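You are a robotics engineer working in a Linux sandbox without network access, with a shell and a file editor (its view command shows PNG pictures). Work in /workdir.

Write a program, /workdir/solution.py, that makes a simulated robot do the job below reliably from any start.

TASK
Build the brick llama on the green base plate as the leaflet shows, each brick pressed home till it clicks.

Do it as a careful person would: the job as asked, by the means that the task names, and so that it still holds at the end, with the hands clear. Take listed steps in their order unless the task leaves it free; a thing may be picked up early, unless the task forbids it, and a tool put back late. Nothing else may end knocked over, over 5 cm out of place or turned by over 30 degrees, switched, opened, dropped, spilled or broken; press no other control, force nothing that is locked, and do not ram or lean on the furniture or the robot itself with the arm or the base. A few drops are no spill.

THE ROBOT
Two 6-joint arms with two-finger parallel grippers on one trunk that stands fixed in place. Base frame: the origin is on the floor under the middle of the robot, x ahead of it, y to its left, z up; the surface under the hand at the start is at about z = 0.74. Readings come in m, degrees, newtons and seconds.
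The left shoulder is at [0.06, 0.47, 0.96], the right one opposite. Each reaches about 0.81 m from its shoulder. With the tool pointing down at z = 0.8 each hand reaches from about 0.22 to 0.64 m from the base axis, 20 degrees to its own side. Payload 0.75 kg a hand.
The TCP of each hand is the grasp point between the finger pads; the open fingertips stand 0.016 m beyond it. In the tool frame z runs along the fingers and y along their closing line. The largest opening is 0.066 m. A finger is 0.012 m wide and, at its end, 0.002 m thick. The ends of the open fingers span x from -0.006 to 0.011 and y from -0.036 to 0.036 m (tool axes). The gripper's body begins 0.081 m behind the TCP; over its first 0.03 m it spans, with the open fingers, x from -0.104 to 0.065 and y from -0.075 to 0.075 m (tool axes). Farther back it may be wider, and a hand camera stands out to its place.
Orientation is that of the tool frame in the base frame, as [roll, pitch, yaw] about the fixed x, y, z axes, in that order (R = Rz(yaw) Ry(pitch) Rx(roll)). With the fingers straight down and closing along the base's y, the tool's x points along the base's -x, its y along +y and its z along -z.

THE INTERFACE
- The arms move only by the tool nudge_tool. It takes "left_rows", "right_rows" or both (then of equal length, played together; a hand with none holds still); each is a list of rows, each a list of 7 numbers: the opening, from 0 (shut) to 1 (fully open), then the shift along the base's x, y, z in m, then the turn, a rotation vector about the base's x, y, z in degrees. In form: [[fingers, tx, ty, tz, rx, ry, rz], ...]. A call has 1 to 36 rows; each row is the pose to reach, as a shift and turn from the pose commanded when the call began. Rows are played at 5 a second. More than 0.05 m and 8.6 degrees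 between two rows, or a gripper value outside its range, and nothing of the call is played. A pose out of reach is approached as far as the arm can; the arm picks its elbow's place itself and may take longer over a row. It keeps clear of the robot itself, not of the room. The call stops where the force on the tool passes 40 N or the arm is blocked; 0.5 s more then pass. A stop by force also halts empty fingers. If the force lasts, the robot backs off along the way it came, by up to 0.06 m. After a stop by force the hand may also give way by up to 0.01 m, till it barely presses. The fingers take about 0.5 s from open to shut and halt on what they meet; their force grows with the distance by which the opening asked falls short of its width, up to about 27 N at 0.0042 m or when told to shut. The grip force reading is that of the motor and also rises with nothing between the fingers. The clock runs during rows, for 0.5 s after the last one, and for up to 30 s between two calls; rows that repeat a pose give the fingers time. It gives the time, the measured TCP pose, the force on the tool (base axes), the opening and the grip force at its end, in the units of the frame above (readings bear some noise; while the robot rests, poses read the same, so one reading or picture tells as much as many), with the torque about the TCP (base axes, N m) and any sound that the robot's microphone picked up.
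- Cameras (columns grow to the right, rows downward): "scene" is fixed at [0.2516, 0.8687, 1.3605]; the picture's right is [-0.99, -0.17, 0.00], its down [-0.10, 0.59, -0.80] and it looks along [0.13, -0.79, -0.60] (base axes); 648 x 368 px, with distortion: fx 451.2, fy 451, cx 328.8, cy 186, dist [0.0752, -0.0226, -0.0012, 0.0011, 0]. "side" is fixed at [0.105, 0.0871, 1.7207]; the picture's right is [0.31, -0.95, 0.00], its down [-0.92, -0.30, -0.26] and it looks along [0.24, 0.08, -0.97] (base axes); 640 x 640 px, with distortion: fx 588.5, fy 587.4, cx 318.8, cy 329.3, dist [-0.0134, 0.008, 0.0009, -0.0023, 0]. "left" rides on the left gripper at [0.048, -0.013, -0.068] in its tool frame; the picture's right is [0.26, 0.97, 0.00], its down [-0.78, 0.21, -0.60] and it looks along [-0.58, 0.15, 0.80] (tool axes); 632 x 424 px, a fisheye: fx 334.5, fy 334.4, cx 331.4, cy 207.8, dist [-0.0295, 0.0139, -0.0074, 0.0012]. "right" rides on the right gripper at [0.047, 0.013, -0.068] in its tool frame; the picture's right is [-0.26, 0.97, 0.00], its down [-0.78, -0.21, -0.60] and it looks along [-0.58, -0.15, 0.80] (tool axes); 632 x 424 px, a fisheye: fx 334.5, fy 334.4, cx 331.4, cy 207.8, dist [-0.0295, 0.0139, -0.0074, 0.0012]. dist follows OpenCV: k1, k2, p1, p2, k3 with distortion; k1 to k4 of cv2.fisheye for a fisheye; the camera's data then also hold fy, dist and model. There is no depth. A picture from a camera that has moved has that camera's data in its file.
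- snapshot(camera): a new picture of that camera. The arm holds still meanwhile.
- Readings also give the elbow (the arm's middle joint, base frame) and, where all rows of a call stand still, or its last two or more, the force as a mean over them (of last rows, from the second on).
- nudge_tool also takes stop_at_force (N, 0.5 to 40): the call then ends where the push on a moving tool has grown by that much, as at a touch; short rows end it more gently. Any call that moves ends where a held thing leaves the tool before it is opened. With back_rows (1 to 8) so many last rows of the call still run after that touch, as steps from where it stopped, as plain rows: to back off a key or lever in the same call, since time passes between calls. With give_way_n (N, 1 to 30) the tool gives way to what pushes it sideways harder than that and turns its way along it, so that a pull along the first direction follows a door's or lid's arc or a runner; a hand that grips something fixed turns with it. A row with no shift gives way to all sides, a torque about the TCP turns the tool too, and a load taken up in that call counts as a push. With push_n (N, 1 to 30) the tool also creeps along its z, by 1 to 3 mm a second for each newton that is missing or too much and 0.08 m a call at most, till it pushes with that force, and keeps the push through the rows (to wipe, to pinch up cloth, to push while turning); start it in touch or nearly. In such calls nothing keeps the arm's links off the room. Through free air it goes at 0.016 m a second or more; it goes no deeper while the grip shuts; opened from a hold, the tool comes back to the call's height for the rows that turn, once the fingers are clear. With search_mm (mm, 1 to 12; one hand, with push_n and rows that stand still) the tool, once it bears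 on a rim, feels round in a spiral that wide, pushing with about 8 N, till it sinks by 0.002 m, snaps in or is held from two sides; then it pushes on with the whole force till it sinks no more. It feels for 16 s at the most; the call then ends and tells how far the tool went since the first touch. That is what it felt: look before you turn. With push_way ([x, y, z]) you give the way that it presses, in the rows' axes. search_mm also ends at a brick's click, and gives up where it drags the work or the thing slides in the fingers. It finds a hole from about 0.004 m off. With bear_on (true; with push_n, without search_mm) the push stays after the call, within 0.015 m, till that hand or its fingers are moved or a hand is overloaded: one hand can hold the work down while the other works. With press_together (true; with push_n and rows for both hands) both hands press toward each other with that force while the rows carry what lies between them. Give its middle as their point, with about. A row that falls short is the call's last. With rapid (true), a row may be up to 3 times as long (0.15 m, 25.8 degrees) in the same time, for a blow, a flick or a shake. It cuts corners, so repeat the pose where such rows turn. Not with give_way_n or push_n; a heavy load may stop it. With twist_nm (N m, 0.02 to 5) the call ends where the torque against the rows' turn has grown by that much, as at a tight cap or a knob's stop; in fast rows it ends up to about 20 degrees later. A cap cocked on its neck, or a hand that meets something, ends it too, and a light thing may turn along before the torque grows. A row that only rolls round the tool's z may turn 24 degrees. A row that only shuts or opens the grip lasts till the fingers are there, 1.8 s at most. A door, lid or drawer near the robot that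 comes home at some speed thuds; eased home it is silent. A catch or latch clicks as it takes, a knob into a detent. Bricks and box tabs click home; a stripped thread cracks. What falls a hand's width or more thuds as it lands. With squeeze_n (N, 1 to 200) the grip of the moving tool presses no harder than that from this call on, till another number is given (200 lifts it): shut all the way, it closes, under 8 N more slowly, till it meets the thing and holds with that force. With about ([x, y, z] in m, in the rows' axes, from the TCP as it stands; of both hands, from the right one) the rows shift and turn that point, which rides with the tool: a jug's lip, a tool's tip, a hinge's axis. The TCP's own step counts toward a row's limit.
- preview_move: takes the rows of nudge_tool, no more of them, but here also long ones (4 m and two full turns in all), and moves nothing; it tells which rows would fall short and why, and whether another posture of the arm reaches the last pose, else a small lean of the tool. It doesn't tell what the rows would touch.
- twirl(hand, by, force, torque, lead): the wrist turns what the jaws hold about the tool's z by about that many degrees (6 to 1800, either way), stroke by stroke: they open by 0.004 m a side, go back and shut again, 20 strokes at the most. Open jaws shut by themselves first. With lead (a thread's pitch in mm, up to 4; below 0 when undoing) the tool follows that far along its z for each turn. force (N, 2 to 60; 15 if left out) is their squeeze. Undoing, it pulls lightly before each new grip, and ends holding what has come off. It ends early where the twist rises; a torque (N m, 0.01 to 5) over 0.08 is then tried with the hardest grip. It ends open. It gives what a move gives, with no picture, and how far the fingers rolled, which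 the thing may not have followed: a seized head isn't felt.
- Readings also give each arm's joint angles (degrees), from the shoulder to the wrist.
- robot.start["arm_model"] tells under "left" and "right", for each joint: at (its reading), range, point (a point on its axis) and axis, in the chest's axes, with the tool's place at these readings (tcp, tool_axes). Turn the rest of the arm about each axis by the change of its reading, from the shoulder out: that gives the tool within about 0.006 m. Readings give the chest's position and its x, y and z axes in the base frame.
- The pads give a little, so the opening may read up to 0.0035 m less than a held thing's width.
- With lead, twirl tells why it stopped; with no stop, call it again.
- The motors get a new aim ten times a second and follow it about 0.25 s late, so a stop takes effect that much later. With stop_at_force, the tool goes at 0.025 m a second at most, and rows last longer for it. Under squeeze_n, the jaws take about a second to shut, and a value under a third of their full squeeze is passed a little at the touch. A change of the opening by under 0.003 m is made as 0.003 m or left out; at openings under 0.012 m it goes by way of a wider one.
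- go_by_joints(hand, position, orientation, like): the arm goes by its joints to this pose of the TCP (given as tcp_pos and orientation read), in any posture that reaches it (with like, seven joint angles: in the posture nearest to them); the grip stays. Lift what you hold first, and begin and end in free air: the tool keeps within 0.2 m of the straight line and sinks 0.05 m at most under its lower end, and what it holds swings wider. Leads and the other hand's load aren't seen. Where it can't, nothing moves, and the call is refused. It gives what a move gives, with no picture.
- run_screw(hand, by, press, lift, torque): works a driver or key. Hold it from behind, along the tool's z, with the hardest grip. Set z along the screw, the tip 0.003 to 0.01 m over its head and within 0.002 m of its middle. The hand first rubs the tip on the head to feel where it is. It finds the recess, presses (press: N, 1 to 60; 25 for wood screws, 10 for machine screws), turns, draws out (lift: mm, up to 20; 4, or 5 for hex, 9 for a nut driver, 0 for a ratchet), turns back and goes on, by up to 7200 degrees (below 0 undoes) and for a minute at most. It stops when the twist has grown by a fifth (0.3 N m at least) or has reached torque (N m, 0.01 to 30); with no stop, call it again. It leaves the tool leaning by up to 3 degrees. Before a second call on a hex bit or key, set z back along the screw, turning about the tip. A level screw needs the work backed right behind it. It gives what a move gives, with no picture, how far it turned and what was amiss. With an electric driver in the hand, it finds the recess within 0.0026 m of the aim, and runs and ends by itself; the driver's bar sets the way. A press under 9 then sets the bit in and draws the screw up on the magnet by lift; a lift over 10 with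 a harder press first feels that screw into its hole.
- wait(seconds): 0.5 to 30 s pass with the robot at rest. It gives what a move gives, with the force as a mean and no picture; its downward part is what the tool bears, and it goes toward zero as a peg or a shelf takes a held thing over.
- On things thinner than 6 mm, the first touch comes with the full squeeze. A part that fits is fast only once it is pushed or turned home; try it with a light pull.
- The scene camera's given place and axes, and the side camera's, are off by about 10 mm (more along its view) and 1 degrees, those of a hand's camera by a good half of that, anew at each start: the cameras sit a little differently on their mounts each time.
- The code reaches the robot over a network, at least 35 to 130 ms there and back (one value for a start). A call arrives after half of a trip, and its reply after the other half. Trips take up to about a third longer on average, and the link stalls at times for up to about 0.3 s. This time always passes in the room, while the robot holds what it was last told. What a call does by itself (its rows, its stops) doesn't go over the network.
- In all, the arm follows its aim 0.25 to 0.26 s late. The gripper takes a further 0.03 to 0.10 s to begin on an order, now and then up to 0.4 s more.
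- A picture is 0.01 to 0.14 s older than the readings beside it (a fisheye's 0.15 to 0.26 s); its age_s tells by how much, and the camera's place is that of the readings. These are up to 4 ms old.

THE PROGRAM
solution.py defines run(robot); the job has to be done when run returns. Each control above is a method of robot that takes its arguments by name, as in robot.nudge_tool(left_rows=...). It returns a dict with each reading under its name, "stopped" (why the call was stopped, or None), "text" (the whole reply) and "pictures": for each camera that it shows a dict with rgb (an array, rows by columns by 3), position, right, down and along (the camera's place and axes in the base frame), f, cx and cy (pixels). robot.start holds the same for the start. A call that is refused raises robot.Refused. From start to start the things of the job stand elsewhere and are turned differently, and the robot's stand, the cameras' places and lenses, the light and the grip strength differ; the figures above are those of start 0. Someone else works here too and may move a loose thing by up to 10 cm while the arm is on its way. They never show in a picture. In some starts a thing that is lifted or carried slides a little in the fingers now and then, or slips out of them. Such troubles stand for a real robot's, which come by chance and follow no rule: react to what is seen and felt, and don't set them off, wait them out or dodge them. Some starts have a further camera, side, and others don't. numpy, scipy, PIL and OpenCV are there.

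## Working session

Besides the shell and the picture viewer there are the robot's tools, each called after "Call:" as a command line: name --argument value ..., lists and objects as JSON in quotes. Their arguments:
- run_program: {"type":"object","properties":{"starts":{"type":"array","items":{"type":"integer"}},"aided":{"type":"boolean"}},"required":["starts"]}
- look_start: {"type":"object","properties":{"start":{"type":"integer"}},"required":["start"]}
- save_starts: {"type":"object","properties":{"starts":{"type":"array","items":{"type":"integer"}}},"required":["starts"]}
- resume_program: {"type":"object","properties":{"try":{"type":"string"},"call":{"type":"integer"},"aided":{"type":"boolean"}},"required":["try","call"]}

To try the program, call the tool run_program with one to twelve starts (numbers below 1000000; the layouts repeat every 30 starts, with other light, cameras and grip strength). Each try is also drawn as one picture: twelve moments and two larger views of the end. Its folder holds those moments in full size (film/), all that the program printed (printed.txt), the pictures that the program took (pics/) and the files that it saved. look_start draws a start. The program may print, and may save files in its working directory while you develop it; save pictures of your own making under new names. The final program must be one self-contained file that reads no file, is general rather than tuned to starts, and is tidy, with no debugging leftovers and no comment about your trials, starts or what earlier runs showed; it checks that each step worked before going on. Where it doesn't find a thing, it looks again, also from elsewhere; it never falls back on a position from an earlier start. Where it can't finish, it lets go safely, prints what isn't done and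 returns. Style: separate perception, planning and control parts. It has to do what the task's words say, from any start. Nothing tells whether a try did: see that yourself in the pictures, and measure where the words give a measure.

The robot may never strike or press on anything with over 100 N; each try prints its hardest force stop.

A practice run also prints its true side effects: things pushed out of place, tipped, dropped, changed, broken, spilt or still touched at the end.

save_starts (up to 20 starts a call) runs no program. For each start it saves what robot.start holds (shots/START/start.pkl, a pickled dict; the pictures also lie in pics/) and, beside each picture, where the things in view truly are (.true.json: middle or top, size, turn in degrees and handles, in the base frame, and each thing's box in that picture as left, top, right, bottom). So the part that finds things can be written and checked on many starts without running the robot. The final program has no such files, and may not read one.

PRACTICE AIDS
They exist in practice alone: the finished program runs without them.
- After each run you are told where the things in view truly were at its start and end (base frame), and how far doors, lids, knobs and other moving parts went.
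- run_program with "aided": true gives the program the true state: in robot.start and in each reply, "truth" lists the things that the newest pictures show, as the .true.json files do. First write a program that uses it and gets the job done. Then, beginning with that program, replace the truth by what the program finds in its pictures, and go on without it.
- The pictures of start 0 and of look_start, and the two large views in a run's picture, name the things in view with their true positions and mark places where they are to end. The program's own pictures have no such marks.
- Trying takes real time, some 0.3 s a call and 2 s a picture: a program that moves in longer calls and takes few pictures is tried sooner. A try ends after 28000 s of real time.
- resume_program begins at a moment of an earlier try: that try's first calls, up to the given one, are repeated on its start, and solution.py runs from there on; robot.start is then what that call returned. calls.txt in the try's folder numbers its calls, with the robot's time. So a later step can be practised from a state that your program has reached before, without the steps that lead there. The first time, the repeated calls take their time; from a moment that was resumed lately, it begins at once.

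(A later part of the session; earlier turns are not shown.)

```bash
cd /workdir && cat src/h_arm.py && cat src/f_scene.py
```

```text
# =============================================================================
# Control
# =============================================================================

class Mishap(Exception):
    """Something did not go as planned; the scene has to be looked at again."""


class Ear:
    """Counts the clicks that the robot hears, and by them and the pops how many of the bricks are fast."""

    def __init__(self):
        self.clicks = self.fast = 0

    def listen(self, reply):
        heard = " ".join(re.findall("heard: (.*)", reply["text"]))
        self.clicks += heard.count("click")
        self.fast += heard.count("click") - heard.count("pop")


def sag(angles):
    """How far the arm's weight pulls each joint beyond its motor's aim."""
    upper, fore = np.cos(angles[1]), np.cos(angles[1] + angles[2])
    return np.array([0, 0.96 * upper + 0.87 * fore, 0.3 * fore, 0, 0, 0]) * DEG


def slop(angles):
    """How far friction keeps each joint behind while it turns."""
    return np.array([0.12, 0.32, 0.34, 0.14, 0.12, 0.16]) * DEG + sag(angles) * [0, 0.58, 0, 0, 0, 0]


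class Arm:
    """One arm with its camera. It moves to true poses in spite of its joints' sag, slop and offsets."""

    # For each joint: the least turn that counts as one, the best turn with which to run into a goal, the wind-up
    # that gives no torque yet, and the torque in N m for each radian beyond that.
    STILL = np.array([0.02, 0.03, 0.03, 0.08, 0.05, 0.1]) * DEG
    RUN_IN = np.array([0.5, 0.7, 0.7, 1.0, 1.0, 1.0]) * DEG
    DEAD_ZONE = np.array([0, 0.8, 0.2, 0, 0, 0]) * DEG
    STIFFNESS = np.array([5.3, 4.3, 9.0, 2.0, 2.0, 2.0]) / DEG

    def __init__(self, robot, side, ear):
        self.robot, self.side, self.ear = robot, side, ear
        self.kinematics = Kinematics(robot.start, side)
        self.read(robot.start)
        self.first_picture = robot.start["pictures"][side]
        self.nominal = inv(self.kinematics.tool(self.angles)) @ camera_pose(self.first_picture)
        self.eye = Eye(self.kinematics, self.nominal)
        self.aim = self.angles - 0.75 * sag(self.angles)
        self.landings = 0
        self.opening = FULL_GAP

    def read(self, reply):
        turn = Rotation.from_euler("xyz", reply[f"{self.side}_orientation"], degrees=True).as_matrix()
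        self.angles = self.kinematics.angles(pose(reply[f"{self.side}_tcp_pos"], turn))
        self.gap = reply[f"{self.side}_finger_gap"]
        self.force = np.array(reply[f"{self.side}_ft_force"])
        self.reply = reply

    def call(self, control, **arguments):
        reply = control(**arguments)
        self.ear.listen(reply)
        return reply

    @property
    def tool(self):
        return self.eye.tool(self.angles)

    def snapshot(self):
        return self.call(self.robot.snapshot, camera=self.side)["pictures"][self.side]

    def picture(self, data, angles, gap):
        tool = self.eye.tool(angles)
        return Picture(data, self.eye.camera(angles), [solid @ inv(tool) for solid in finger_solids(gap)])

    def look(self):
        return self.picture(self.snapshot(), self.angles, self.gap)

    def foresee(self, tool):
        """A stand-in for a picture from that tool pose, which tells what would be in sight."""
        return self.picture(self.first_picture, self.kinematics.angles(tool) - self.eye.offsets, self.gap)

    def play(self, aims):
        """Sends the motors' aims through these joint angles."""
        before = previous = self.kinematics.tool(self.aim)
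        poses = []
        for a, b in zip([self.aim, *aims], aims):
            goal = self.kinematics.tool(b)
            count = strides(previous, goal, 0.045, 8 * DEG)
            poses += [self.kinematics.tool(a + (b - a) * (k + 1) / count) for k in range(count)]
            previous = goal
        for first in range(0, len(poses), 36):
            batch = poses[first:first + 36]
            self.send([[self.opening / FULL_GAP, *(p - before)[:3, 3], *rotvec(p[:3, :3] @ before[:3, :3].T) / DEG]
                       for p in batch], batch[-1])
            before = batch[-1]
        self.aim = aims[-1]

    def send(self, rows, goal):
        """Plays rows that end at the goal. If the arm stops or falls short, its aim is taken from its readings."""
        try:
            self.read(self.call(self.robot.nudge_tool, **{f"{self.side}_rows": rows}))
        except self.robot.Refused as refusal:
            trouble = str(refusal)
        else:
            trouble = self.reply["stopped"]
            if "out of reach" in self.reply["text"]:
                self.landings = 0
                if strides(goal, self.kinematics.tool(self.angles - sag(self.angles)), 15 * MM, 3 * DEG) > 1:
                    trouble = trouble or "the pose is out of reach"
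        if trouble:
            self.aim, self.landings = self.angles - 0.5 * sag(self.angles), 0
            raise Mishap(f"the {self.side} arm did not get there: {trouble}")

    def lead(self, path):
        """Motor aims for a path of true joint angles: each joint is led by its slop, taken up before it turns."""
        aims, here = [], self.angles
        side = np.clip((self.aim + sag(here) - here) / slop(here), -1, 1)
        for goal in np.array(path) - self.eye.offsets:
            moves = abs(goal - here) > self.STILL
            new_side = np.where(moves, np.sign(goal - here), side)
            if (abs(new_side - side) > 1)[1:3].any():
                aims.append(here - sag(here) + new_side * slop(here))
            here, side = np.where(moves, goal, here), new_side
            aims.append(here - sag(here) + side * slop(here))
        return aims

    def follow(self, path, ease=(0.45, 0.15, 0, 0)):
        """Moves through true joint angles, slowing toward the last."""
        before = path[-2] if len(path) > 1 else self.angles + self.eye.offsets
        self.play(self.lead([*path[:-1], *(path[-1] + share * (before - path[-1]) for share in ease)]))

    def straight(self, goal):
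        self.follow(self.kinematics.line(self.tool, goal, 0.015))

    def land(self, goal, origin, touching=False):
        """Comes to the goal from the shift origin, with a slight turn that keeps every joint sliding to the end.

        In free air, what is left to go then tells where the motors truly aim.
        """
        angles = self.kinematics.angles(goal)
        turns = grid(*[np.array([-1.2, -0.7, -0.35, 0.35, 0.7, 1.2]) * DEG] * 3)
        runs = np.c_[np.tile(-origin, (len(turns), 1)), turns] @ np.linalg.inv(self.kinematics.jacobian(angles)).T
        unfit = (np.log(abs(runs) / self.RUN_IN + 1e-9) ** 2).sum(1) + 100 * (runs[:, 1] < 0)
        run = runs[unfit.argmin()]
        path = self.kinematics.line(self.tool, self.kinematics.tool(angles - run), 0.012)
        self.follow([*path, path[-1], angles], (1, 0.9, 0.7, 0.45, 0.2, 0, 0))
        if not touching:
            self.landings += 1
            gain = max(1 / self.landings, 0.4)
            miss = self.angles + self.eye.offsets - angles
            self.aim = self.aim + gain * np.clip(miss, -gain * 2 * DEG, gain * 2 * DEG)

    def grip(self, opening, rows=3):
        self.opening = min(opening, FULL_GAP)
        self.play([self.aim] * rows)

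    def press(self, force, point):
        """Winds each joint up by just what makes the tool bear with that force on that point."""
        wrench = np.r_[force, np.cross(point - self.tool[:3, 3], force)]
        torques = wrench @ self.kinematics.jacobian(self.angles + self.eye.offsets)
        aim = self.angles - sag(self.angles) + torques / self.STIFFNESS + self.DEAD_ZONE * np.sign(torques)
        with suppress(Mishap):
            self.play([*np.linspace(self.aim, aim, 6)[1:], aim, aim])

    def relax(self):
        """Takes all the wind-up out of the joints, without moving them."""
        aim = self.angles - sag(self.angles)
        self.play([*np.linspace(self.aim, aim, 3)[1:], aim])


# ----- The scene -----

# Heights to keep above where cloth, or something bulkier, lies beside the play board.
CLOTH_Z = 0.784
BULKY_Z = 0.820


def board_planes(points):
    """Upright planes round points that are given by x and y."""
    return np.insert(hull_planes(points), 2, 0, axis=1)


class Scene:
    """What is known of the table: the loose bricks, the plate with what is built on it, the board, the leaflet."""

    CELL = 4 * MM

    def __init__(self):
        self.loose = []
        self.built = []
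        self.plate = None
        self.plate_seen = False
        self.board = board_planes(grid(*AREA.T))
        self.leaflet_x = 0.62
        self.heights = np.full((1, 1), BULKY_Z)

    @property
    def to_do(self):
        return LLAMA[len(self.built):]

    def missing(self):
        """The kinds of brick of which fewer are known, and not merely guessed, than are still needed."""
        return list(Counter(step.kind for step in self.to_do) - Counter(t.kind for t in self.loose if t.evidence))

    def model(self, built=None):
        """The plate and the bricks on it, as shapes with their poses."""
        parts = [] if self.plate is None else model_parts(self.built if built is None else built)
        return [(shape, self.plate @ place) for shape, place in parts]

    def on_board(self, points, margin):
        return outside(points * [1, 1, 0], self.board) < -margin

    def height_under(self, points):
        """How high the things beside the board may stand under these points."""
        cells = np.clip(((points[:, :2] - AREA[0]) / self.CELL).astype(int), 0, np.array(self.heights.shape) - 1)
        return self.heights[tuple(cells.T)]

    def map_table(self, pictures):
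        """Finds the blue board, the leaflet's foot where the board passes out of sight, and bulky bystanders."""
        xs, ys = (np.arange(low, high + 0.05, self.CELL) for low, high in AREA.T)
        cells = grid(xs, ys, [BOARD_Z])
        seen, blue, bulky, cloth = np.zeros((4, len(cells)), bool)
        for picture in pictures:
            rgb = sample(picture.image, picture.project(cells))
            clear = picture.shows(cells) & (norm(cells - picture.eye[:3, 3]) < 0.45)
            blue |= clear & (norm(hue_of(rgb) - picture.cast) < 0.14)
            colours = picture.colours(rgb)
            bulky |= clear & np.isin(colours, ("board", "yellow", "green"))
            cloth |= clear & (colours == "teal")
            seen |= clear

        def blobs(mask, size):
            return cv2.morphologyEx(mask.reshape(len(xs), -1).astype(np.uint8), cv2.MORPH_OPEN, np.ones((size, size)))

        count, labels = cv2.connectedComponents(blobs(blue, 3), connectivity=4)
        if count < 2:
            return
        board = labels == 1 + np.bincount(labels.ravel())[1:].argmax()
        columns = board[:, board.sum(0) > 0.5 * board.sum(0).max()]
        self.leaflet_x = xs[-1] - np.median(columns[::-1].argmax(0)) * self.CELL
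        front = cells[board.ravel() & (cells[:, 0] < self.leaflet_x), :2]
        self.board = board_planes(front)
        beside = ~self.on_board(cells, -20 * MM) & (cells[:, 0] < self.leaflet_x)
        high = cv2.dilate(blobs(bulky & beside, 8), np.ones((9, 9)))
        low = cv2.dilate(blobs((cloth | ~seen) & beside, 6), np.ones((19, 19))) & beside.reshape(high.shape)
        self.heights = np.select([high > 0, low > 0], [BULKY_Z, CLOTH_Z], BOARD_Z)

    def gap_to_model(self, thing):
        """How far the inside of a brick is from the plate and the llama; negative where they would overlap."""
        filling = apply(thing.place, thing.kind.shape.filling)
        gaps = [outside(apply(inv(place), filling), shape.planes).min() for shape, place in self.model()]
        return min(gaps, default=1)

    def lies_on_model(self, thing):
        return thing.middle[2] > BOARD_Z + 10 * MM + PLATE_HEIGHT / 2 and self.gap_to_model(thing) < 10 * MM

    def plausible(self, thing):
        """Whether a finding is clear enough, and lies where a thing can lie."""
        needed = 0.4 if thing.upright or self.on_board(thing.middle, 0) else 0.6
        return (thing.quality > needed and thing.evidence > 18 and thing.view > 0.12 and thing.middle[2] > TABLE_Z
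                and AREA[0, 0] < thing.middle[0] < self.leaflet_x and self.gap_to_model(thing) > -1 * MM)

    def masked(self, picture):
        """The picture with the plate and the bricks on it counted as in the way."""
        return picture.behind(shape.planes @ inv(place) for shape, place in self.model())

    def learn(self, picture, found):
        """Takes in and gives back the bricks of a picture; drops known ones that it plainly shows to be gone."""
        for old in list(self.loose):
            filling = apply(old.place, old.kind.shape.filling)
            others = [t.planes for t in self.loose if not t.overlaps(old)]
            if picture.shows(filling).mean() > 0.5 and norm(old.middle - picture.eye[:3, 3]) < 0.3:
                again = refined(picture, fitted(picture, old.kind, old.place))
                found = found + [again]
                if again.quality < 0.4 and again.view > 0.4:
                    found += find_things(picture, [old.kind], old.middle, 0.03 + old.kind.shape.half[0])
                if again.quality < 0.2 and again.view > 0.4 and picture.behind(others).shows(filling).mean() > 0.7:
                    self.loose.remove(old)
        new = apart(filter(self.plausible, found), lambda thing: thing.evidence)
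        self.loose = apart(new + self.loose, lambda t: t.evidence * t.view * (1 if t in new else 0.7))
        return new

    def look_over(self, picture, centre, radius, fallen=()):
        """Learns the bricks in a square of the table; the kinds under fallen may lie on a side or on the llama."""
        kinds = list({step.kind: None for step in self.to_do})
        found = find_things(self.masked(picture), kinds, centre, radius, fallen)
        if fallen and self.plate_seen and norm(self.plate[:2, 3] - centre[:2]) < radius + 0.05:
            found += self.strays(picture, fallen)
        return self.learn(self.masked(picture), found)

    def strays(self, picture, kinds):
        """Bricks of these kinds that have come down on the plate or on the llama."""
        model, found = fit_model(picture, self.built, self.plate), []
        for layer in range(self.built[-1].layer + 2 if self.built else 1):
            floor = self.plate[2, 3] + PLATE_HEIGHT + STUD_HEIGHT + layer * BRICK_HEIGHT
            found += find_things(self.masked(picture), kinds, self.plate[:3, 3], 0.11, kinds, floor)
        return [thing for thing in found if self.lies_on_model(thing) and not covers(picture, thing, model)]

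    def locate_plate(self, pictures, guesses):
        """Finds the plate near one of the guesses; tells whether it did."""
        fit = find_model(pictures, self.built, guesses)
        if fit.quality() > 0.4 and fit.evidence() > 30:
            self.plate, self.plate_seen = fit.place, True
            return True
        return False

    def track_plate(self, picture):
        """Follows the plate in a close picture; tells whether it is still there. A mere glimpse counts for little."""
        outline = model_outline(self.built)
        glimpse = len(picture.visible(outline, self.plate).points) < 100
        if glimpse:
            fit = fit_outline([(picture, outline)], self.plate, spread(0.7, 0.5, 0.2, 0.4), (3, 2, 2))
        else:
            fit = fit_model(picture, self.built, self.plate)
        if fit.quality() > 0.35:
            self.plate = fit.place
        return glimpse or fit.quality() > 0.35

    def search_plate(self, picture):
        """Looks for the plate all over a picture; tells whether it was found."""
        overhead = Overhead(picture, np.maximum(picture.eye[:2, 3] - 0.25, AREA[0]),
                            np.minimum(picture.eye[:2, 3] + 0.25, AREA[1]), BOARD_Z)
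        green = overhead.clear & (picture.colours(overhead.image) == PLATE.colour)
        green[int((self.leaflet_x - overhead.low[0]) / MM):] = False
        if green.sum() < 1500:
            return False
        middle = overhead.low + np.median(np.argwhere(green), 0) * MM
        matches = overhead.search(PLATE.shape, middle, 60 * MM)[:2]
        return self.locate_plate([picture], [place @ turn for _, place in matches for turn in PLATE.shape.alike()])

    def absent(self, picture):
        """The steps whose bricks a picture of the llama ought to show and does not."""
        fit = find_model([picture], self.built, [self.plate])
        parts = [fit.seen.owners == number + 1 for number in range(len(self.built))]
        return [step for step, part in zip(self.built, parts) if part.sum() > 30 and fit.quality(part) < 0.2]
```

```bash
cd /workdir && cat src/d_detect.py
```

```text
# ----- Finding bricks -----

# The part of the table that is searched, as its least and greatest x and y.
AREA = np.array([[0.20, -0.42], [0.72, 0.58]])


class Overhead:
    """A picture redrawn from straight above, one pixel to the mm, for matching outlines against its edges."""

    WAYS = 16

    def __init__(self, picture, low, high, floor):
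        self.picture, self.low, self.floor = picture, low, floor
        self.z = floor + BRICK_HEIGHT
        xs, ys = (np.arange(a, b, 0.5 * MM) for a, b in zip(low, high))
        points = grid(xs, ys, [self.z]).reshape(len(xs), len(ys), 3)
        self.image = cv2.pyrDown(sample(picture.image, picture.project(points)))
        rough = points[::8, ::8]
        clear = picture.shows(rough.reshape(-1, 3), 2 * MM).reshape(rough.shape[:2])
        self.clear = cv2.resize(clear.astype(np.float32), self.image.shape[1::-1]) > 0.99
        level = cv2.blur(self.image.mean(2), (7, 7))[..., None] + 20
        dx, dy = (cv2.Sobel(self.image, cv2.CV_32F, *order) / (6 * level) for order in ((0, 1), (1, 0)))
        xx, yy, xy = (dx * dx).mean(2), (dy * dy).mean(2), (dx * dy).mean(2)
        self.size = np.sqrt(xx + yy)
        self.way = 0.5 * np.arctan2(2 * xy, xx - yy)
        self.way += np.pi * (np.cos(self.way) * dx.mean(2) + np.sin(self.way) * dy.mean(2) < 0)
        self.weight = clearness(self.size) * (self.size / (cv2.dilate(self.size, np.ones((3, 3))) + 1e-6)) ** 2
        self.responses = self.edge_responses()

    def edge_responses(self):
        """For each direction, where an edge brightens toward it, and then where one runs across it at all."""
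        signed = [cv2.dilate(self.weight * np.maximum(np.cos(self.way - angle), 0) ** 6, np.ones((3, 3)))
                  for angle in (np.arange(self.WAYS) * 2 * np.pi / self.WAYS).astype(np.float32)]
        either = np.maximum(signed, np.roll(signed, self.WAYS // 2, 0))
        return np.concatenate([signed, either]).astype(np.float32) * self.clear - np.float32(CHANCE) * self.clear

    def spots(self):
        """Places with edges in more than one direction, the strongest first."""
        weight = self.weight * self.clear
        total, cos, sin = (cv2.GaussianBlur(weight * part, (0, 0), 9)
                           for part in (1, np.cos(2 * self.way), np.sin(2 * self.way)))
        busy = total - np.hypot(cos, sin)
        peaks = np.argwhere((busy == cv2.dilate(busy, np.ones((21, 21)))) & (busy > 0.03))
        return self.low + peaks[np.argsort(-busy[tuple(peaks.T)])] * MM

    def flatten(self, points):
        eye = self.picture.eye[:3, 3]
        rays = points - eye
        return (eye[:2] + rays[:, :2] * ((self.z - eye[2]) / rays[:, 2:]) - self.low) / MM

    def match(self, shape, place, radius):
        """The best level shift of a brick from a place, by up to the radius, and its score."""
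        seen = facing(shape.sketch, apply(inv(place), self.picture.eye[:3, 3])).moved(place)
        pixels = self.flatten(seen.points)
        along, out = (self.flatten(seen.points + 1e-4 * v) - pixels for v in (seen.tangents, seen.outward))
        normals = along[:, ::-1] * [-1, 1]
        flip = ((normals * out).sum(1) < 0) ^ (seen.kinds == RIM)
        ways = np.round((np.arctan2(normals[:, 1], normals[:, 0]) / np.pi + flip) * self.WAYS / 2).astype(int)
        maps = ways % self.WAYS + self.WAYS * ~np.isin(seen.kinds, (HOLE, RIM))
        steps = np.arange(-int(radius / MM), int(radius / MM) + 1, 2)
        rows, columns = (np.clip(np.round(pixels[:, k, None]).astype(int) + steps, 0, self.clear.shape[k] - 1)
                         for k in (0, 1))
        values = self.responses[maps[:, None, None], rows[:, :, None], columns[:, None, :]]
        scores = np.tensordot(EDGE_TRUST[seen.kinds], values, 1)
        best = np.unravel_index(np.argmax(scores), scores.shape)
        return scores[best], shifted(place, np.r_[steps[list(best)] * MM, 0])

    def search(self, shape, spot, radius, rest=np.eye(4)):
        """The poses of a shape near a spot with their scores, the best first."""
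        stride = min(10 * DEG, 2.5 * MM / norm(shape.half))
        span = 2 * np.pi / (shape.turns if abs(rest[2, 2]) > 0.99 else 1)
        yaws = np.linspace(0, span, int(span / stride), endpoint=False)
        matches = [self.match(shape, flat_pose(*spot, self.floor, yaw) @ rest, radius) for yaw in yaws]
        return sorted(matches, key=lambda match: -match[0])

    def colours_near(self, spot):
        row, column = ((spot - self.low) / MM).astype(int)
        window = np.s_[max(row - 14, 0):row + 15, max(column - 14, 0):column + 15]
        names, counts = np.unique(self.picture.colours(self.image[window][self.clear[window]]), return_counts=True)
        return set(names[counts > 50])


@dataclass(eq=False)
class Thing:
    """A brick or the plate as a picture showed it; view is 1 where it was seen whole, near and from above."""

    kind: Kind
    place: np.ndarray
    quality: float = 1.0
    evidence: float = 0.0
    view: float = 1.0

    @property
    def middle(self):
        return apply(self.place, self.kind.shape.middle)

    @property
    def upright(self):
        return tilt_of(self.place) < 35 * DEG

    @property
    def planes(self):
        return self.kind.shape.planes @ inv(self.place)

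    def gap_to(self, points):
        return outside(points, self.planes)

    def overlaps(self, other):
        if norm(self.middle - other.middle) > norm(self.kind.shape.half) + norm(other.kind.shape.half):
            return False
        level = shifted(other.place, (self.middle - other.middle) * UP)
        return (self.gap_to(apply(level, other.kind.shape.filling)) < 0).mean() > 0.08


def judged(picture, kind, fit):
    """A fit as a thing, weighed by how well its edges and its colour agree with the picture."""
    shape = kind.shape
    filling = apply(fit.place, shape.filling)
    clear = picture.shows(filling)
    colours = picture.colours_at(filling[clear])
    shade = min((colours == "black").sum(), len(colours) / 2)
    purity = (colours == kind.colour).sum() / max(len(colours) - shade, 1)
    trust = EDGE_TRUST[fit.seen.kinds]
    evidence = fit.evidence() - trust.sum() * max(0.9 - purity, 0)
    sight = picture.eye[:3, 3] - fit.place[:3, 3]
    view = clear.mean() ** 2 * min(0.15 / norm(sight), 1) * min(unit(sight)[2] / 0.75, 1)
    return Thing(kind, fit.place, fit.quality() * np.interp(purity, [0, 0.9], [0.4, 1]), evidence, view)


def stands_out(picture, thing):
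    """Whether what lies round a brick in the picture is mostly of another colour."""
    eye = picture.eye[:3, 3]
    around = apply(thing.place, box_skin(thing.kind.shape.box[[0, -1]].T + [-5 * MM, 5 * MM], 6 * MM))
    around = around[~hidden(2 * around - eye, eye, thing.planes, 2 * MM) & picture.shows(around)]
    return (picture.colours_at(around) != thing.kind.colour).sum() > 0.7 * len(around)


def covers(picture, thing, fit):
    """Whether a brick, if it were there, would hide edges of a fit that the picture plainly shows."""
    return fit.quality(hidden(apply(fit.place, fit.seen.points), picture.eye[:3, 3], thing.planes)) > 0.35


def fitted(picture, kind, place):
    """A roughly placed thing, fitted to the picture."""
    first = np.clip(3 * MM * picture.focal[0] / norm(place[:3, 3] - picture.eye[:3, 3]), 4, 10)
    turn = np.kron(np.eye(2), place[:3, :3])
    fit = fit_outline([(picture, kind.shape.outline)], place, turn.T @ spread(3, 5, 5, 5) @ turn,
                      (first, 0.65 * first, 3, 2, 2))
    return judged(picture, kind, fit)


def refined(picture, thing):
    """A brick that fits only in part may stand tilted, as on the board's edge: the best fit of that sort."""
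    if thing.kind == PLATE or not thing.upright or not 0.2 < thing.quality < 0.66:
        return thing
    shape, options = thing.kind.shape, []
    top = shape.studs.mean(0)
    sight = apply(thing.place, top) - picture.eye[:3, 3]
    for tilt in [0 * UP] + [13 * DEG * rot((0, 0, angle))[0] for angle in np.arange(8) * np.pi / 4]:
        place = pose(apply(thing.place, top), (0, 0, yaw_of(thing.place))) @ pose(turn=tilt) @ pose(-top)
        drop = TABLE_Z - apply(place, shape.corners)[:, 2].min()
        options.append(fitted(picture, thing.kind, shifted(place, sight * drop / sight[2])))
    best = fitted(picture, thing.kind, max(options, key=lambda option: option.evidence).place)
    return best if best.evidence > thing.evidence + 5 else thing


def find_things(picture, kinds, centre, radius, fallen=(), floor=BOARD_Z):
    """The things of these kinds in a square of the table; the kinds under fallen may also lie on a side."""
    low, high = np.maximum(centre[:2] - radius, AREA[0]), np.minimum(centre[:2] + radius, AREA[1])
    if min(high - low) < 0.04:
        return []
    overhead = Overhead(picture, low, high, floor)
    upright = [(kind, np.eye(4)) for kind in kinds]
    lying = [(kind, rest) for kind in fallen for rest in kind.shape.fallen()]
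    found = []
    for attitudes in (upright, lying):
        for spot in overhead.spots()[:40]:
            if any(t.quality > 0.55 and t.gap_to(np.r_[spot, t.middle[2]]) < 8 * MM for t in found):
                continue
            colours = overhead.colours_near(spot)
            guesses = [(*overhead.search(kind.shape, spot, norm(kind.shape.half) + 4 * MM, rest)[0], kind)
                       for kind, rest in attitudes if kind.colour in colours]
            guesses.sort(key=lambda guess: -guess[0])
            fits = [fitted(picture, kind, place) for score, place, kind in guesses[:5]
                    if score > max(0.4 * guesses[0][0], 0)]
            fits = [t for t in fits if t.upright or floor > BOARD_Z or t.evidence > 70 or stands_out(picture, t)]
            fits.sort(key=lambda thing: -thing.evidence)
            found += [refined(picture, thing) for thing in fits[:2]]
    return apart([thing for thing in found if thing.evidence > 3], lambda thing: thing.evidence)


def apart(things, merit):
    """Of things that would fill the same room, the one with the most merit."""
    kept = []
    for thing in sorted(things, key=merit, reverse=True):
        if not any(other.overlaps(thing) or thing.overlaps(other) for other in kept):
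            kept.append(thing)
    return kept


def fit_held(picture, kind, tool, expected):
    """A brick between the pads, where it may have slid along them or turned about their closing line."""
    pads = tool @ pose(FINGERTIP - [0, 0, 5 * MM])
    slides = grid(np.arange(-8, 9, 2) * MM, np.array([-1, 0, 1]) * MM, np.arange(-6, 9, 2) * MM,
                  [0], np.arange(-20, 21, 4) * DEG, [0])
    guesses = pads @ np.array([pose(slide[:3], slide[3:]) for slide in slides]) @ inv(pads) @ expected
    sizes = np.r_[3 * MM, 0.7 * MM, 3 * MM, 1 * DEG, 5 * DEG, (5 if kind.form == "round" else 1) * DEG]
    turn = np.kron(np.eye(2), tool[:3, :3].T @ expected[:3, :3])
    return fit_among(picture, kind.shape.outline, expected, guesses, turn.T @ np.diag(sizes ** -2.0) @ turn)


def fit_model(picture, built, expected):
    """The plate with the bricks on it, standing within a few mm of where it is expected."""
    steps = np.arange(-4.5, 5, 1.5) * MM
    guesses = expected @ flat_poses(grid(steps, steps, [0], np.array([-2, 0, 2]) * DEG))
    return fit_among(picture, model_outline(built), expected, guesses, spread(3, 1.5, 0.5, 2))


def find_model(pictures, built, guesses):
    """The fit of the plate and its bricks that the pictures bear out best, up to some studs from a guess."""
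    views = [(picture, model_outline(built)) for picture in pictures]

    def fit_at(place):
        return fit_outline(views, place, spread(2, 1.5, 0.5, 1.5), (4, 2, 2))

    best = max((fit_at(fit_model(pictures[0], built, guess).place) for guess in guesses), key=Fit.evidence)
    for _ in range(4):
        beside = [fit_at(best.place @ pose((x * PITCH, y * PITCH, 0))) for x, y in ((1, 0), (-1, 0), (0, 1), (0, -1))]
        better = max(beside, key=Fit.evidence)
        if better.evidence() < best.evidence() + 12:
            break
        best = better
    return best
```

```bash
cd /workdir && cat src/g_plan.py
```

```text
# =============================================================================
# Planning
# =============================================================================

LEAFLET_SLOPE = 60 * DEG
TRUNK_X = 0.165             # no part of a hand comes nearer to the robot's trunk
TIP_HEIGHT = 8.5 * MM       # of the fingertips over the foot of a brick, clear of the studs beside it
WIDEST_GRASP = 50 * MM
PICK_HOVER = 60 * MM
PLACE_HOVER = 40 * MM
ON_SEAT = 7 * MM            # a brick this near to its seat is resting on its studs
PICK_SLACK = 1 * MM         # reach to spare for taking a brick
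PRESS_SLACK = 14 * MM       # reach to spare for pressing one home
LEANS = np.array([0, 8, -8, 16, -16, 24, -24, 30, -30, 35, -35, 40, -40, 44, 48]) * DEG


class Room:
    """What the hand has to keep off: the trunk, the table, the leaflet, bricks and what stands beside the board."""

    def __init__(self, scene, without=(), built=None, model=True, spare=0.0):
        self.scene = scene
        parts = [(thing.kind.shape, thing.place, 0) for thing in scene.loose if thing not in without]
        parts += [(shape, place, spare) for shape, place in scene.model(built) if model]
        self.frames = np.array([inv(place @ pose(shape.box.mean(0))) for shape, place, _ in parts]).reshape(-1, 4, 4)
        self.halves = np.array([np.ptp(shape.box, axis=0) / 2 + more for shape, _, more in parts]).reshape(-1, 1, 3)

    def distance(self, points):
        """How far points are from the nearest brick or the leaflet."""
        beyond = abs(apply(self.frames, points)) - self.halves
        bricks = (norm(np.maximum(beyond, 0)) + np.minimum(beyond.max(-1), 0)).min(0, initial=1)
        leaflet = (points - [self.scene.leaflet_x, 0, BOARD_Z]) @ [-np.sin(LEAFLET_SLOPE), 0, np.cos(LEAFLET_SLOPE)]
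        return np.minimum(bricks, leaflet)

    def clearance(self, kinematics, tool, gap, load=None):
        """The room left around the hand, the forearm and the points of a load, given in the tool frame."""
        local, margins = hand_points(round(gap, 3))
        forearm = np.linspace(kinematics.wrist(tool), kinematics.elbow(kinematics.angles(tool)), 10)
        points, margins = np.r_[apply(tool, local), forearm], np.r_[margins, np.full(10, 0.05)]
        ground = np.where(self.scene.on_board(points, -3 * MM), BOARD_Z, TABLE_Z)
        floor = np.where(margins > 5 * MM, self.scene.height_under(points), ground)
        room = (np.minimum(self.distance(points), points[:, 2] - floor) - margins).min()
        room = min(room, points[:-10, 0].min() - TRUNK_X)
        if load is not None:
            carried = apply(tool, load)
            room = min(room, self.distance(carried).min(), carried[:, 2].min() - BOARD_Z)
        return room

    def opening(self, kinematics, tools, width):
        """The widest of some finger gaps round a brick that keeps the hand clear at these poses, or None."""
        for side, needed in ((10, 6), (7, 4), (5, 2.5), (3.5, 1.5)):
            gap = min(width + 2 * side * MM, FULL_GAP)
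            if all(self.clearance(kinematics, tool, gap) > needed * MM for tool in tools):
                return gap
        return None

    def route(self, kinematics, start, goal, gap, load=None):
        """Joint angles from one tool pose to another, over the lowest of some heights that is clear."""
        def lifted(tool, z):
            high = raised(tool, max(z - tool[2, 3], 0))
            inward = unit((kinematics.shoulder - kinematics.wrist(high)) * [1, 1, 0])
            while kinematics.slack(high) < 0:
                high = shifted(high, 5 * MM * inward)
            return high

        needed = min(22 * MM, *(self.clearance(kinematics, end, gap, load) - 3 * MM for end in (start, goal)))
        best = -np.inf, None
        for z in (0, *np.arange(0.82, 1.04, 0.03)):
            over = [kinematics.angles(lifted(end, z)) for end in (start, goal)]
            legs = [kinematics.line(start, kinematics.tool(over[0])), kinematics.arc(*over),
                    kinematics.line(kinematics.tool(over[1]), goal)]
            rooms = [min(self.clearance(kinematics, kinematics.tool(a), gap, load) for a in leg) for leg in legs]
            room = min(rooms[0] - needed, rooms[1] - 22 * MM, rooms[2] - needed)
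            if room > best[0] + 1 * MM:
                best = room, np.r_[legs[0], legs[0][-1:], legs[1], legs[1][-1:], legs[2]]
            if room > 0:
                break
        return best[1]


@dataclass(eq=False)
class Grasp:
    """The tool's pose in a brick's frame while it holds the brick, and that at which its fingers close.

    The two differ in a grasp askew, where the pads turn the brick; the fingers then have to span more than its width.
    """

    tool: np.ndarray
    approach: np.ndarray
    width: float
    span: float
    lean: float

    def held(self, tool, place):
        """The pose in the tool frame of a brick that lay at a place, once the pads have centred it between them."""
        miss = difference(tool, place @ self.approach) * [1, 0, 1, 0, 1, 0]
        return pose(miss[:3], miss[3:]) @ inv(self.tool)


def grasp_at(point, heading, lean, width, skew=0.0, frame=np.eye(4)):
    """A grasp with the lower corner of the fingertips at the height of the point, and the pads centred over it."""
    tools = []
    for axes in (tool_axes(heading, lean), tool_axes(heading + skew, lean)):
        tip = point + 4.5 * MM * (abs(np.sin(lean)) * UP + axes[:, 2] * [1, 1, 0])
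        tools.append(inv(frame) @ pose(tip - axes @ FINGERTIP, axes))
    return Grasp(*tools, width, width / np.cos(skew) + 16 * MM * abs(np.tan(skew)), lean)


@lru_cache
def grasps_of(shape, held_at=0.0, widest=33 * MM):
    """The grasps of an upright brick, that many studs along its length from its middle."""
    point = np.array([held_at * PITCH, 0, TIP_HEIGHT])
    quarters = (0, 2) if held_at else range(4)
    ways = [(quarter * np.pi / 2, 2 * shape.half[1 - quarter % 2]) for quarter in quarters]
    return [grasp_at(point, heading, lean, width) for heading, width in ways for lean in LEANS if width < widest]


@lru_cache
def lifting_grasps(shape):
    """The grasps that are good for carrying an upright brick."""
    off_middle = min(round(shape.half[0] / PITCH - 1, 1), 1.5)
    places = [-0.3] if shape.form == "slope" else sorted({0, -off_middle, off_middle})
    return [grasp for held_at in places for grasp in grasps_of(shape, held_at, WIDEST_GRASP)]


@lru_cache
def fetching_grasps(shape):
    """Grasps askew or near an end, which only serve to fetch an upright brick from the limit of the reach."""
    leans, height = [*LEANS[abs(LEANS) > 20 * DEG], 52 * DEG], 10 * MM * UP
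    if shape.form == "round":
        return [grasp_at(height, heading, lean, 2 * shape.half[0])
                for heading, lean in grid(np.arange(24) * 15 * DEG, leans)]
    grasps = []
    for quarter, skew, lean in grid(range(4), np.array([0, 15, -15, 30, -30, 42, -42]) * DEG, leans):
        along, across = np.roll(shape.half, int(quarter))
        spare = max(along - 7.5 * MM - 17 * MM * abs(np.tan(skew)), 0)
        point = rot((0, 0, quarter * np.pi / 2))[:, 0] * -spare * np.sign(lean) + height
        if shape.form == "slope":
            point = np.array([0, 0, 2.5]) * MM if quarter % 2 else np.array([-4.8, 0, 5]) * MM
        grasp = grasp_at(point, quarter * np.pi / 2, lean, 2 * across, skew)
        if abs(np.tan(skew)) < 0.75 * along / across and grasp.span < FULL_GAP - 7 * MM:
            grasps.append(grasp)
    return grasps


def fallen_grasps(brick, skews=(0,)):
    """The grasps of a fallen brick across its upright faces."""
    shape, axes, tilt = brick.kind.shape, brick.place[:3, :3], tilt_of(brick.place)
    lines = [axes[:, 0], axes[:, 1]] if tilt > 160 * DEG else [unit(np.cross(axes[:, 2], UP))]
    if tilt < 105 * DEG:
        lines.append(axes[:, 2])
    point = apply(brick.place, shape.box.mean(0) - [5 * MM * (shape.form == "slope"), 0, 0]) - 3 * MM * UP
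    point[2] = max(point[2], BOARD_Z + 3 * MM)
    for line in lines:
        width = np.ptp(shape.solid @ axes.T @ line)
        for sign, lean, skew in grid([1, -1], LEANS, skews) if width < WIDEST_GRASP else ():
            heading = np.arctan2(sign * line[1], sign * line[0]) - np.pi / 2
            yield grasp_at(point, heading, lean, width, skew, brick.place)


def turnovers(brick):
    """Ways to roll a fallen brick toward upright, as (grasp, the brick's turn when it is let go).

    The hand swings about its closing line. The long brick, which it cannot span, is tipped sideways off its flank.
    """
    shape, axes = brick.kind.shape, brick.place[:3, :3]
    for grasp in fallen_grasps(brick):
        closing_line = (brick.place @ grasp.tool)[:3, 1]
        hand, margins = hand_points(round(grasp.width + 7 * MM, 3))
        if abs(closing_line @ axes[:, 2]) > 0.9 and 2 * shape.half[0] > WIDEST_GRASP:
            axis, rolls = unit(np.cross(axes[:, 2], UP)), [49]
        else:
            axis, rolls = closing_line * np.sign(grasp.lean), [66, 78, 90] * bool(abs(grasp.lean) > 20 * DEG)
        for roll in rolls:
            turn, short = (rot(axis * angle * DEG) @ axes for angle in (roll, roll - 6))
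            heights = apply(shape.resting(turn) @ grasp.tool, hand)[:, 2] - margins
            if heights.min() > 1.5 * MM and tilt_of(shape.settled(pose(turn=short))) < tilt_of(axes) - 45 * DEG:
                yield grasp, turn


def shiftings(brick):
    """Ways to carry a fallen brick as it lies, in the form of turnovers."""
    return ((grasp, brick.place[:3, :3]) for grasp in fallen_grasps(brick, np.array([0, 15, -15, 28, -28]) * DEG))


def backed(tool, distance):
    return tool @ pose(-distance * UP)


def hovering(tool):
    """The pose from which a hand looks at what it is about to grasp: back along its fingers, and not too flat."""
    excess = max(np.pi - tilt_of(tool) - 42 * DEG, 0)
    return backed(pose(tool[:3, 3], rot(excess * unit(np.cross(UP, tool[:3, 2]))) @ tool[:3, :3]), PICK_HOVER)


def strain(kinematics, tools, least):
    """The cost of working near the end of the reach; infinite with less than the least slack."""
    slack = kinematics.slack(tools)
    return np.where(slack < least, np.inf, (np.maximum(least + 30 * MM - slack, 0) / (20 * MM)) ** 2)


def lean_cost(grasp, pressing):
    return (grasp.lean / ((14 if pressing else 32) * DEG)) ** 2


def lifting_cost(grasp):
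    return lean_cost(grasp, False) + grasp.width / 0.05 + (grasp.span - grasp.width) / 0.01


def promising(costs, count=300):
    """Indices of finite costs from the least upward, skipping more and more of them."""
    order = np.argsort(costs, None)[:np.isfinite(costs).sum()]
    ranks = np.unique(np.geomspace(1, len(order), count).astype(int)) - 1 if len(order) else []
    return zip(*np.unravel_index(order[ranks], costs.shape))


@dataclass(eq=False)
class Move:
    """One hand takes a brick from a place to a goal: onto the llama as a step, or elsewhere on the board.

    Without a loose brick, the hand carries the plate by the brick of the step.
    """

    side: str
    brick: Thing
    place: np.ndarray
    grasp: Grasp
    goal: np.ndarray
    step: Step = None
    cost: float = 0.0

    @property
    def approach(self):
        return self.place @ self.grasp.approach


class Planner:
    """Chooses what to do next from what is known of the scene."""

    def __init__(self, scene, arms):
        self.scene, self.arms = scene, arms
        self.site = None
        self.failures = []

    def wariness(self, side, tool):
        """A cost for doing again what has just failed."""
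        return 3 * sum(side == other and near(tool, failed, 0.02, 0.3) for other, failed in self.failures)

    def can_pick(self, side, room, place, grasp):
        kinematics, tool = self.arms[side], place @ grasp.approach
        poses = [tool, backed(tool, 15 * MM), hovering(tool)]
        return (all(kinematics.reaches(p, PICK_SLACK) for p in (*poses, raised(tool, PLACE_HOVER)))
                and room.opening(kinematics, poses, grasp.span) is not None)

    def can_place(self, side, room, tool, width, slack=PICK_SLACK):
        kinematics, poses = self.arms[side], [tool, raised(tool, 12 * MM), raised(tool, PLACE_HOVER)]
        return all(kinematics.reaches(p, slack) for p in poses) and room.opening(kinematics, poses, width) is not None

    def effort(self, side, tool, slack):
        """The cost of a tool pose, by the stretch of the arm and the roll of the wrist."""
        kinematics = self.arms[side]
        return float(strain(kinematics, tool, slack)) + 0.4 * (kinematics.angles(tool)[5] / (120 * DEG)) ** 2

    def ways_to_press(self, step, plate):
        """The better hands and grasps for pressing the brick of a step home, as (cost, side, grasp)."""
        stand = copy.copy(self.scene)
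        stand.plate = plate
        room = Room(stand, without=stand.loose, built=LLAMA[:LLAMA.index(step)])
        ways = []
        for side in self.arms:
            for grasp in grasps_of(step.kind.shape, step.held_at):
                tool = plate @ step.place @ grasp.tool
                if abs(grasp.lean) < 33 * DEG and self.can_place(side, room, tool, grasp.width, PRESS_SLACK):
                    cost = self.effort(side, tool, PRESS_SLACK) + lean_cost(grasp, True) + self.wariness(side, tool)
                    ways.append((cost, side, grasp))
        least = min((way[0] for way in ways), default=0)
        return [way for way in ways if way[0] < least + 2.5]

    def ways_to_pick(self, brick, room, options, turns=None):
        """Of options (cost, side, grasp), the moves that can pick the brick up, the cheapest first."""
        moves = []
        for cost, side, grasp in options:
            for turn in turns or brick.kind.shape.alike():
                tool = brick.place @ turn @ grasp.approach
                if self.arms[side].slack(tool) > PICK_SLACK:
                    total = cost + self.effort(side, tool, PICK_SLACK) + self.wariness(side, tool)
                    moves.append(Move(side, brick, brick.place @ turn, grasp, None, cost=total))
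        moves.sort(key=lambda move: move.cost)
        return (move for move in moves if self.can_pick(move.side, room, move.place, move.grasp))

    def ways_to_lift(self, brick, room, sorts=(lifting_grasps, fetching_grasps)):
        """The moves that can lift an upright brick with the first of these sorts of grasp that allows any."""
        shape = brick.kind.shape
        for grasps in sorts:
            options = [(lifting_cost(grasp) + norm(apply(grasp.tool, FINGERTIP)[:2]) / 0.02, side, grasp)
                       for grasp in grasps(shape) for side in self.arms]
            moves = self.ways_to_pick(brick, room, options, shape.alike()[:1])
            for first in moves:
                return chain([first], moves)
        return []

    def spots(self, shape, room, reserved):
        """Poses on the board with free room around a brick, and the cost of each."""
        points = grid(np.arange(0.26, 0.58, 0.015), np.arange(-0.3, 0.45, 0.015), [BOARD_Z])
        yaws = np.arange(12) * np.pi / 6
        poses = flat_poses(np.concatenate([np.c_[points, np.full(len(points), yaw)] for yaw in yaws]))
        poses = poses[self.scene.on_board(apply(poses, shape.box), 12 * MM).all(1)]
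        edge = apply(poses, box_skin([*np.c_[-shape.half, shape.half], (5 * MM, 5 * MM)], 17 * MM)[::2])
        free = room.distance(edge.reshape(-1, 3)).reshape(len(poses), -1).min(1)
        if reserved is not None:
            free = np.minimum(free, (abs(apply(inv(reserved), edge)[..., :2]) - PLATE.shape.half).max(-1).min(1))
        return poses[free > 16 * MM], np.maximum(45 * MM - free[free > 16 * MM], 0) / (15 * MM)

    def stage(self, brick, step, lifts):
        """A move that lays a brick on a free spot from which, in its turn, one hand can press it home."""
        room, later_room = Room(self.scene, [brick]), self.room_at(step, [brick], 12 * MM)
        poses, costs = self.spots(brick.kind.shape, room, None if step is LLAMA[0] else self.site)
        presses = self.ways_to_press(step, later_room.scene.plate)
        if not (lifts and presses and len(poses)):
            return None
        costs += norm(poses[:, :3, 3] - brick.middle) / 0.3
        costs += np.min([cost + strain(self.arms[side], poses @ turn @ grasp.tool, PICK_SLACK + 8 * MM)
                         for cost, side, grasp in presses for turn in brick.kind.shape.alike()], 0)
        carries = [lift.cost + strain(self.arms[lift.side], poses @ lift.grasp.tool, PICK_SLACK + 3 * MM)
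                   for lift in lifts]
        for k, n in promising(costs + carries):
            lift, goal = lifts[k], poses[n]
            if (self.can_place(lift.side, room, goal @ lift.grasp.tool, lift.grasp.width)
                    and any(self.ways_to_pick(Thing(brick.kind, goal), later_room, presses))):
                return replace(lift, goal=goal)
        return None

    def free_goals(self, side, grasp, shape, rest, origin, room):
        """Free poses on the board, in the attitude rest, at which a hand can let a brick go; the nearest first."""
        poses, costs = self.spots(shape, room, self.site)
        poses, costs = poses @ rest, costs + 2 * ~self.scene.on_board(poses[:, :3, 3], 80 * MM)
        costs += norm(poses[:, :3, 3] - origin) / 0.1 + strain(self.arms[side], poses @ grasp.tool, PICK_SLACK + 3 * MM)
        return (poses[n] for n in promising(costs, 100)
                if self.can_place(side, room, poses[n] @ grasp.tool, grasp.width))

    def ways_to_handle(self, brick, room, ways, slack=PICK_SLACK):
        """Of ways (grasp, turn) with a fallen brick, those that a hand can take, as (side, grasp, turn)."""
        options = [(self.effort(side, brick.place @ grasp.approach, slack) + lifting_cost(grasp) + 8 * tilt_of(turn)
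                    + self.wariness(side, brick.place @ grasp.approach), side, grasp, turn)
                   for grasp, turn in ways for side in self.arms]
        return ((side, grasp, turn) for cost, side, grasp, turn in sorted(options, key=lambda option: option[0])
                if cost < np.inf and self.can_pick(side, room, brick.place, grasp))

    def can_take(self, brick, room):
        if brick.upright:
            return any(self.ways_to_lift(brick, room))
        return any(self.ways_to_handle(brick, room, shiftings(brick)))

    def lies_handy(self, brick, room):
        """Whether a brick could be lifted or, if it is not upright, turned over with reach to spare."""
        if brick.upright:
            return any(self.ways_to_lift(brick, room))
        return any(self.ways_to_handle(brick, room, turnovers(brick), 20 * MM))

    def turn_over(self, brick):
        """A move that rolls a fallen brick toward upright or, failing that, lays it where this can be done."""
        shape, room = brick.kind.shape, Room(self.scene, [brick])
        for ways in (turnovers, shiftings):
            for side, grasp, turn in islice(self.ways_to_handle(brick, room, ways(brick)), 10):
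                for goal in self.free_goals(side, grasp, shape, shape.resting(turn), brick.middle, room):
                    if self.lies_handy(Thing(brick.kind, shape.settled(goal)), room):
                        return Move(side, brick, brick.place, grasp, goal)
        return None

    def room_at(self, step, without, spare):
        """The room as it will be when a step's turn has come, with so much to spare round the llama."""
        later = copy.copy(self.scene)
        later.built = LLAMA[:LLAMA.index(step)]
        later.plate = self.site if self.site is not None and later.built else later.plate
        return Room(later, without, spare=spare)

    def awkwardness(self, plates):
        """For a stack of plate poses, the cost of the hardest step that is left."""
        def easiest(step):
            seats = plates @ raised(step.place, 0.02)
            return np.min([lean_cost(grasp, True) + strain(arm, seats @ grasp.tool, PRESS_SLACK)
                           for arm in self.arms.values() for grasp in grasps_of(step.kind.shape, step.held_at)
                           if abs(grasp.lean) < 20 * DEG], 0)

        return np.max([easiest(step) for step in self.scene.to_do], 0)

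    def in_the_way(self, plates, brick):
        """For a stack of plate poses, whether the brick lies too near to the plate."""
        points = apply(brick.place, brick.kind.shape.filling) - plates[:, None, :3, 3]
        return (abs(points @ plates[:, :3, :2]) - PLATE.shape.half).max(-1).min(-1) < 16 * MM

    def sites(self):
        """Poses to which the plate could be carried, first those where building is easy and few bricks lie."""
        yaws = np.arange(24) * np.pi / 12
        plates = flat_poses(grid(np.arange(0.28, 0.52, 0.015), np.arange(-0.2, 0.4, 0.015), [BOARD_Z], yaws))
        plates = plates[self.scene.on_board(apply(plates, PLATE.shape.box), 10 * MM).all(1)]
        centre = np.mean([brick.middle for brick in self.scene.loose], 0)
        costs = 3 * self.awkwardness(plates) + sum(self.in_the_way(plates, brick) for brick in self.scene.loose)
        costs += norm(plates[:, :3, 3] - centre) / 0.15
        for site in (plates[n] for n in promising(costs)):
            if self.carry_plate(site) and all(self.can_take(b, Room(self.scene, [b])) for b in self.blockers(site)):
                yield site

    def blockers(self, site):
        return [brick for brick in self.scene.loose if self.in_the_way(site[None], brick)[0]]

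    def make_way(self, brick):
        """A move that carries the llama away from a brick from which it keeps the hands."""
        scene = self.scene
        if not scene.built or self.can_take(brick, Room(scene, [brick])) or scene.lies_on_model(brick):
            return None
        later = copy.copy(scene)
        for later.plate in islice(self.sites(), 150):
            if not self.blockers(later.plate) and self.can_take(brick, Room(later, [brick], spare=12 * MM)):
                return self.carry_plate(later.plate)
        return None

    def carry_plate(self, site):
        """A move that takes the plate by one of its top bricks to the site, once that is clear."""
        built, room = self.scene.built or LLAMA[:1], Room(self.scene, self.blockers(site), model=False)
        tops = [s for s in built if not any(o.layer > s.layer and abs(o.middle - s.middle) < 2 for o in built)]
        for step in sorted(tops, key=lambda s: abs(s.middle - 5)):
            around = Room(self.scene, built=[other for other in built if other is not step])
            place = self.scene.plate @ step.place
            options = [(lean_cost(grasp, False) + self.effort(side, place @ grasp.tool, PICK_SLACK), side, grasp)
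                       for side in self.arms for grasp in grasps_of(step.kind.shape, step.held_at)]
            for cost, side, grasp in sorted(options, key=lambda option: option[0]):
                if (cost < np.inf and self.can_place(side, room, site @ step.place @ grasp.tool, grasp.width)
                        and self.can_pick(side, around, place, grasp)):
                    return Move(side, None, place, grasp, site @ step.place, step)
        return None

    def assignment(self):
        """A loose brick for each step that is left, as far as there are any; the best known and nearest first."""
        counts, chosen = Counter(step.kind for step in self.scene.to_do), {}
        for kind, count in counts.items():
            bricks = sorted((t for t in self.scene.loose if t.kind == kind), key=lambda t: -t.evidence * t.view)[:count]
            bricks.sort(key=lambda t: min(norm(t.middle - arm.shoulder) for arm in self.arms.values()))
            chosen.update(zip((step for step in self.scene.to_do if step.kind == kind), bricks))
        return {step: chosen[step] for step in self.scene.to_do if step in chosen}

    def put_aside(self, step, bricks, unblock=True):
        """A move that stages the brick of a step or, first, a brick that is in the hand's way there."""
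        brick = bricks[step]
        lifts = self.ways_to_lift(brick, Room(self.scene, [brick]))
        move = self.stage(brick, step, list(islice(lifts, 12)))
        if move or not unblock:
            return move
        for lift in islice(self.ways_to_lift(brick, Room(self.scene, bricks.values())), 6):
            for other in bricks:
                alone = Room(self.scene, [t for t in self.scene.loose if t is not bricks[other]])
                if other is not step and not self.can_pick(lift.side, alone, lift.place, lift.grasp):
                    move = self.put_aside(other, bricks, unblock=False)
                    if move:
                        return move
        return None

    def build_step(self, step, bricks):
        """A move that adds a step's brick to the llama or, where no one grasp does for that, stages it."""
        presses = self.ways_to_press(step, self.scene.plate)
        for brick in sorted((b for b in bricks.values() if b.kind == step.kind), key=lambda b: b is not bricks[step]):
            for move in self.ways_to_pick(brick, Room(self.scene, [brick]), presses):
                return replace(move, step=step, goal=self.scene.plate @ step.place)
        return self.put_aside(step, bricks)

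    def press_in_place(self, step):
        """A move that presses a brick home where it has dropped onto its seat."""
        scene, seat = self.scene, self.scene.plate @ step.place
        for brick in (brick for brick in scene.loose if brick.kind == step.kind):
            place = step.kind.shape.turned_like(brick.place, seat)
            if near(place, seat, ON_SEAT, 10 * DEG):
                presses = self.ways_to_press(step, scene.plate)
                for move in self.ways_to_pick(brick, Room(scene, [brick]), presses, [inv(brick.place) @ place]):
                    return replace(move, step=step, goal=seat)
        return None

    def face_plate(self):
        """Turns the llama's nose to the handier end of the bare plate."""
        plates = self.scene.plate @ np.array(PLATE.shape.alike())
        first = [min((way[0] for way in self.ways_to_press(LLAMA[0], plate)), default=50) for plate in plates]
        self.scene.plate = plates[np.argmin(3 * np.minimum(self.awkwardness(plates), 2) + first)]

    def moves(self):
        """The moves that are called for, the most urgent first; None stands for one that cannot be made."""
        scene, bricks = self.scene, self.assignment()
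        yield self.press_in_place(scene.to_do[0])
        yield from (self.turn_over(brick) for brick in bricks.values() if not brick.upright)
        yield from (self.put_aside(step, bricks) for step in bricks if scene.lies_on_model(bricks[step]))
        if not scene.built:
            self.face_plate()
        if self.awkwardness(scene.plate[None])[0] < (2 if len(scene.built) < 2 else 4):
            self.site = None
        elif self.site is None or not self.carry_plate(self.site):
            self.site = next(self.sites(), None)
        for step in list(bricks)[1:]:
            used = [bricks[earlier] for earlier in bricks if LLAMA.index(earlier) <= LLAMA.index(step)]
            if not any(self.ways_to_lift(bricks[step], self.room_at(step, used, 6 * MM), [lifting_grasps])):
                yield self.put_aside(step, bricks)
        if self.site is not None and scene.built:
            blockers = self.blockers(self.site)
            in_the_way = [step for step in bricks if bricks[step] in blockers]
            yield from (self.put_aside(step, bricks) for step in in_the_way)
            if not in_the_way:
                yield self.carry_plate(self.site)
        if scene.to_do[0] in bricks:
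            yield self.build_step(scene.to_do[0], bricks)
            yield self.make_way(bricks[scene.to_do[0]])

    def next_move(self):
        return next(filter(None, self.moves()), None)
```

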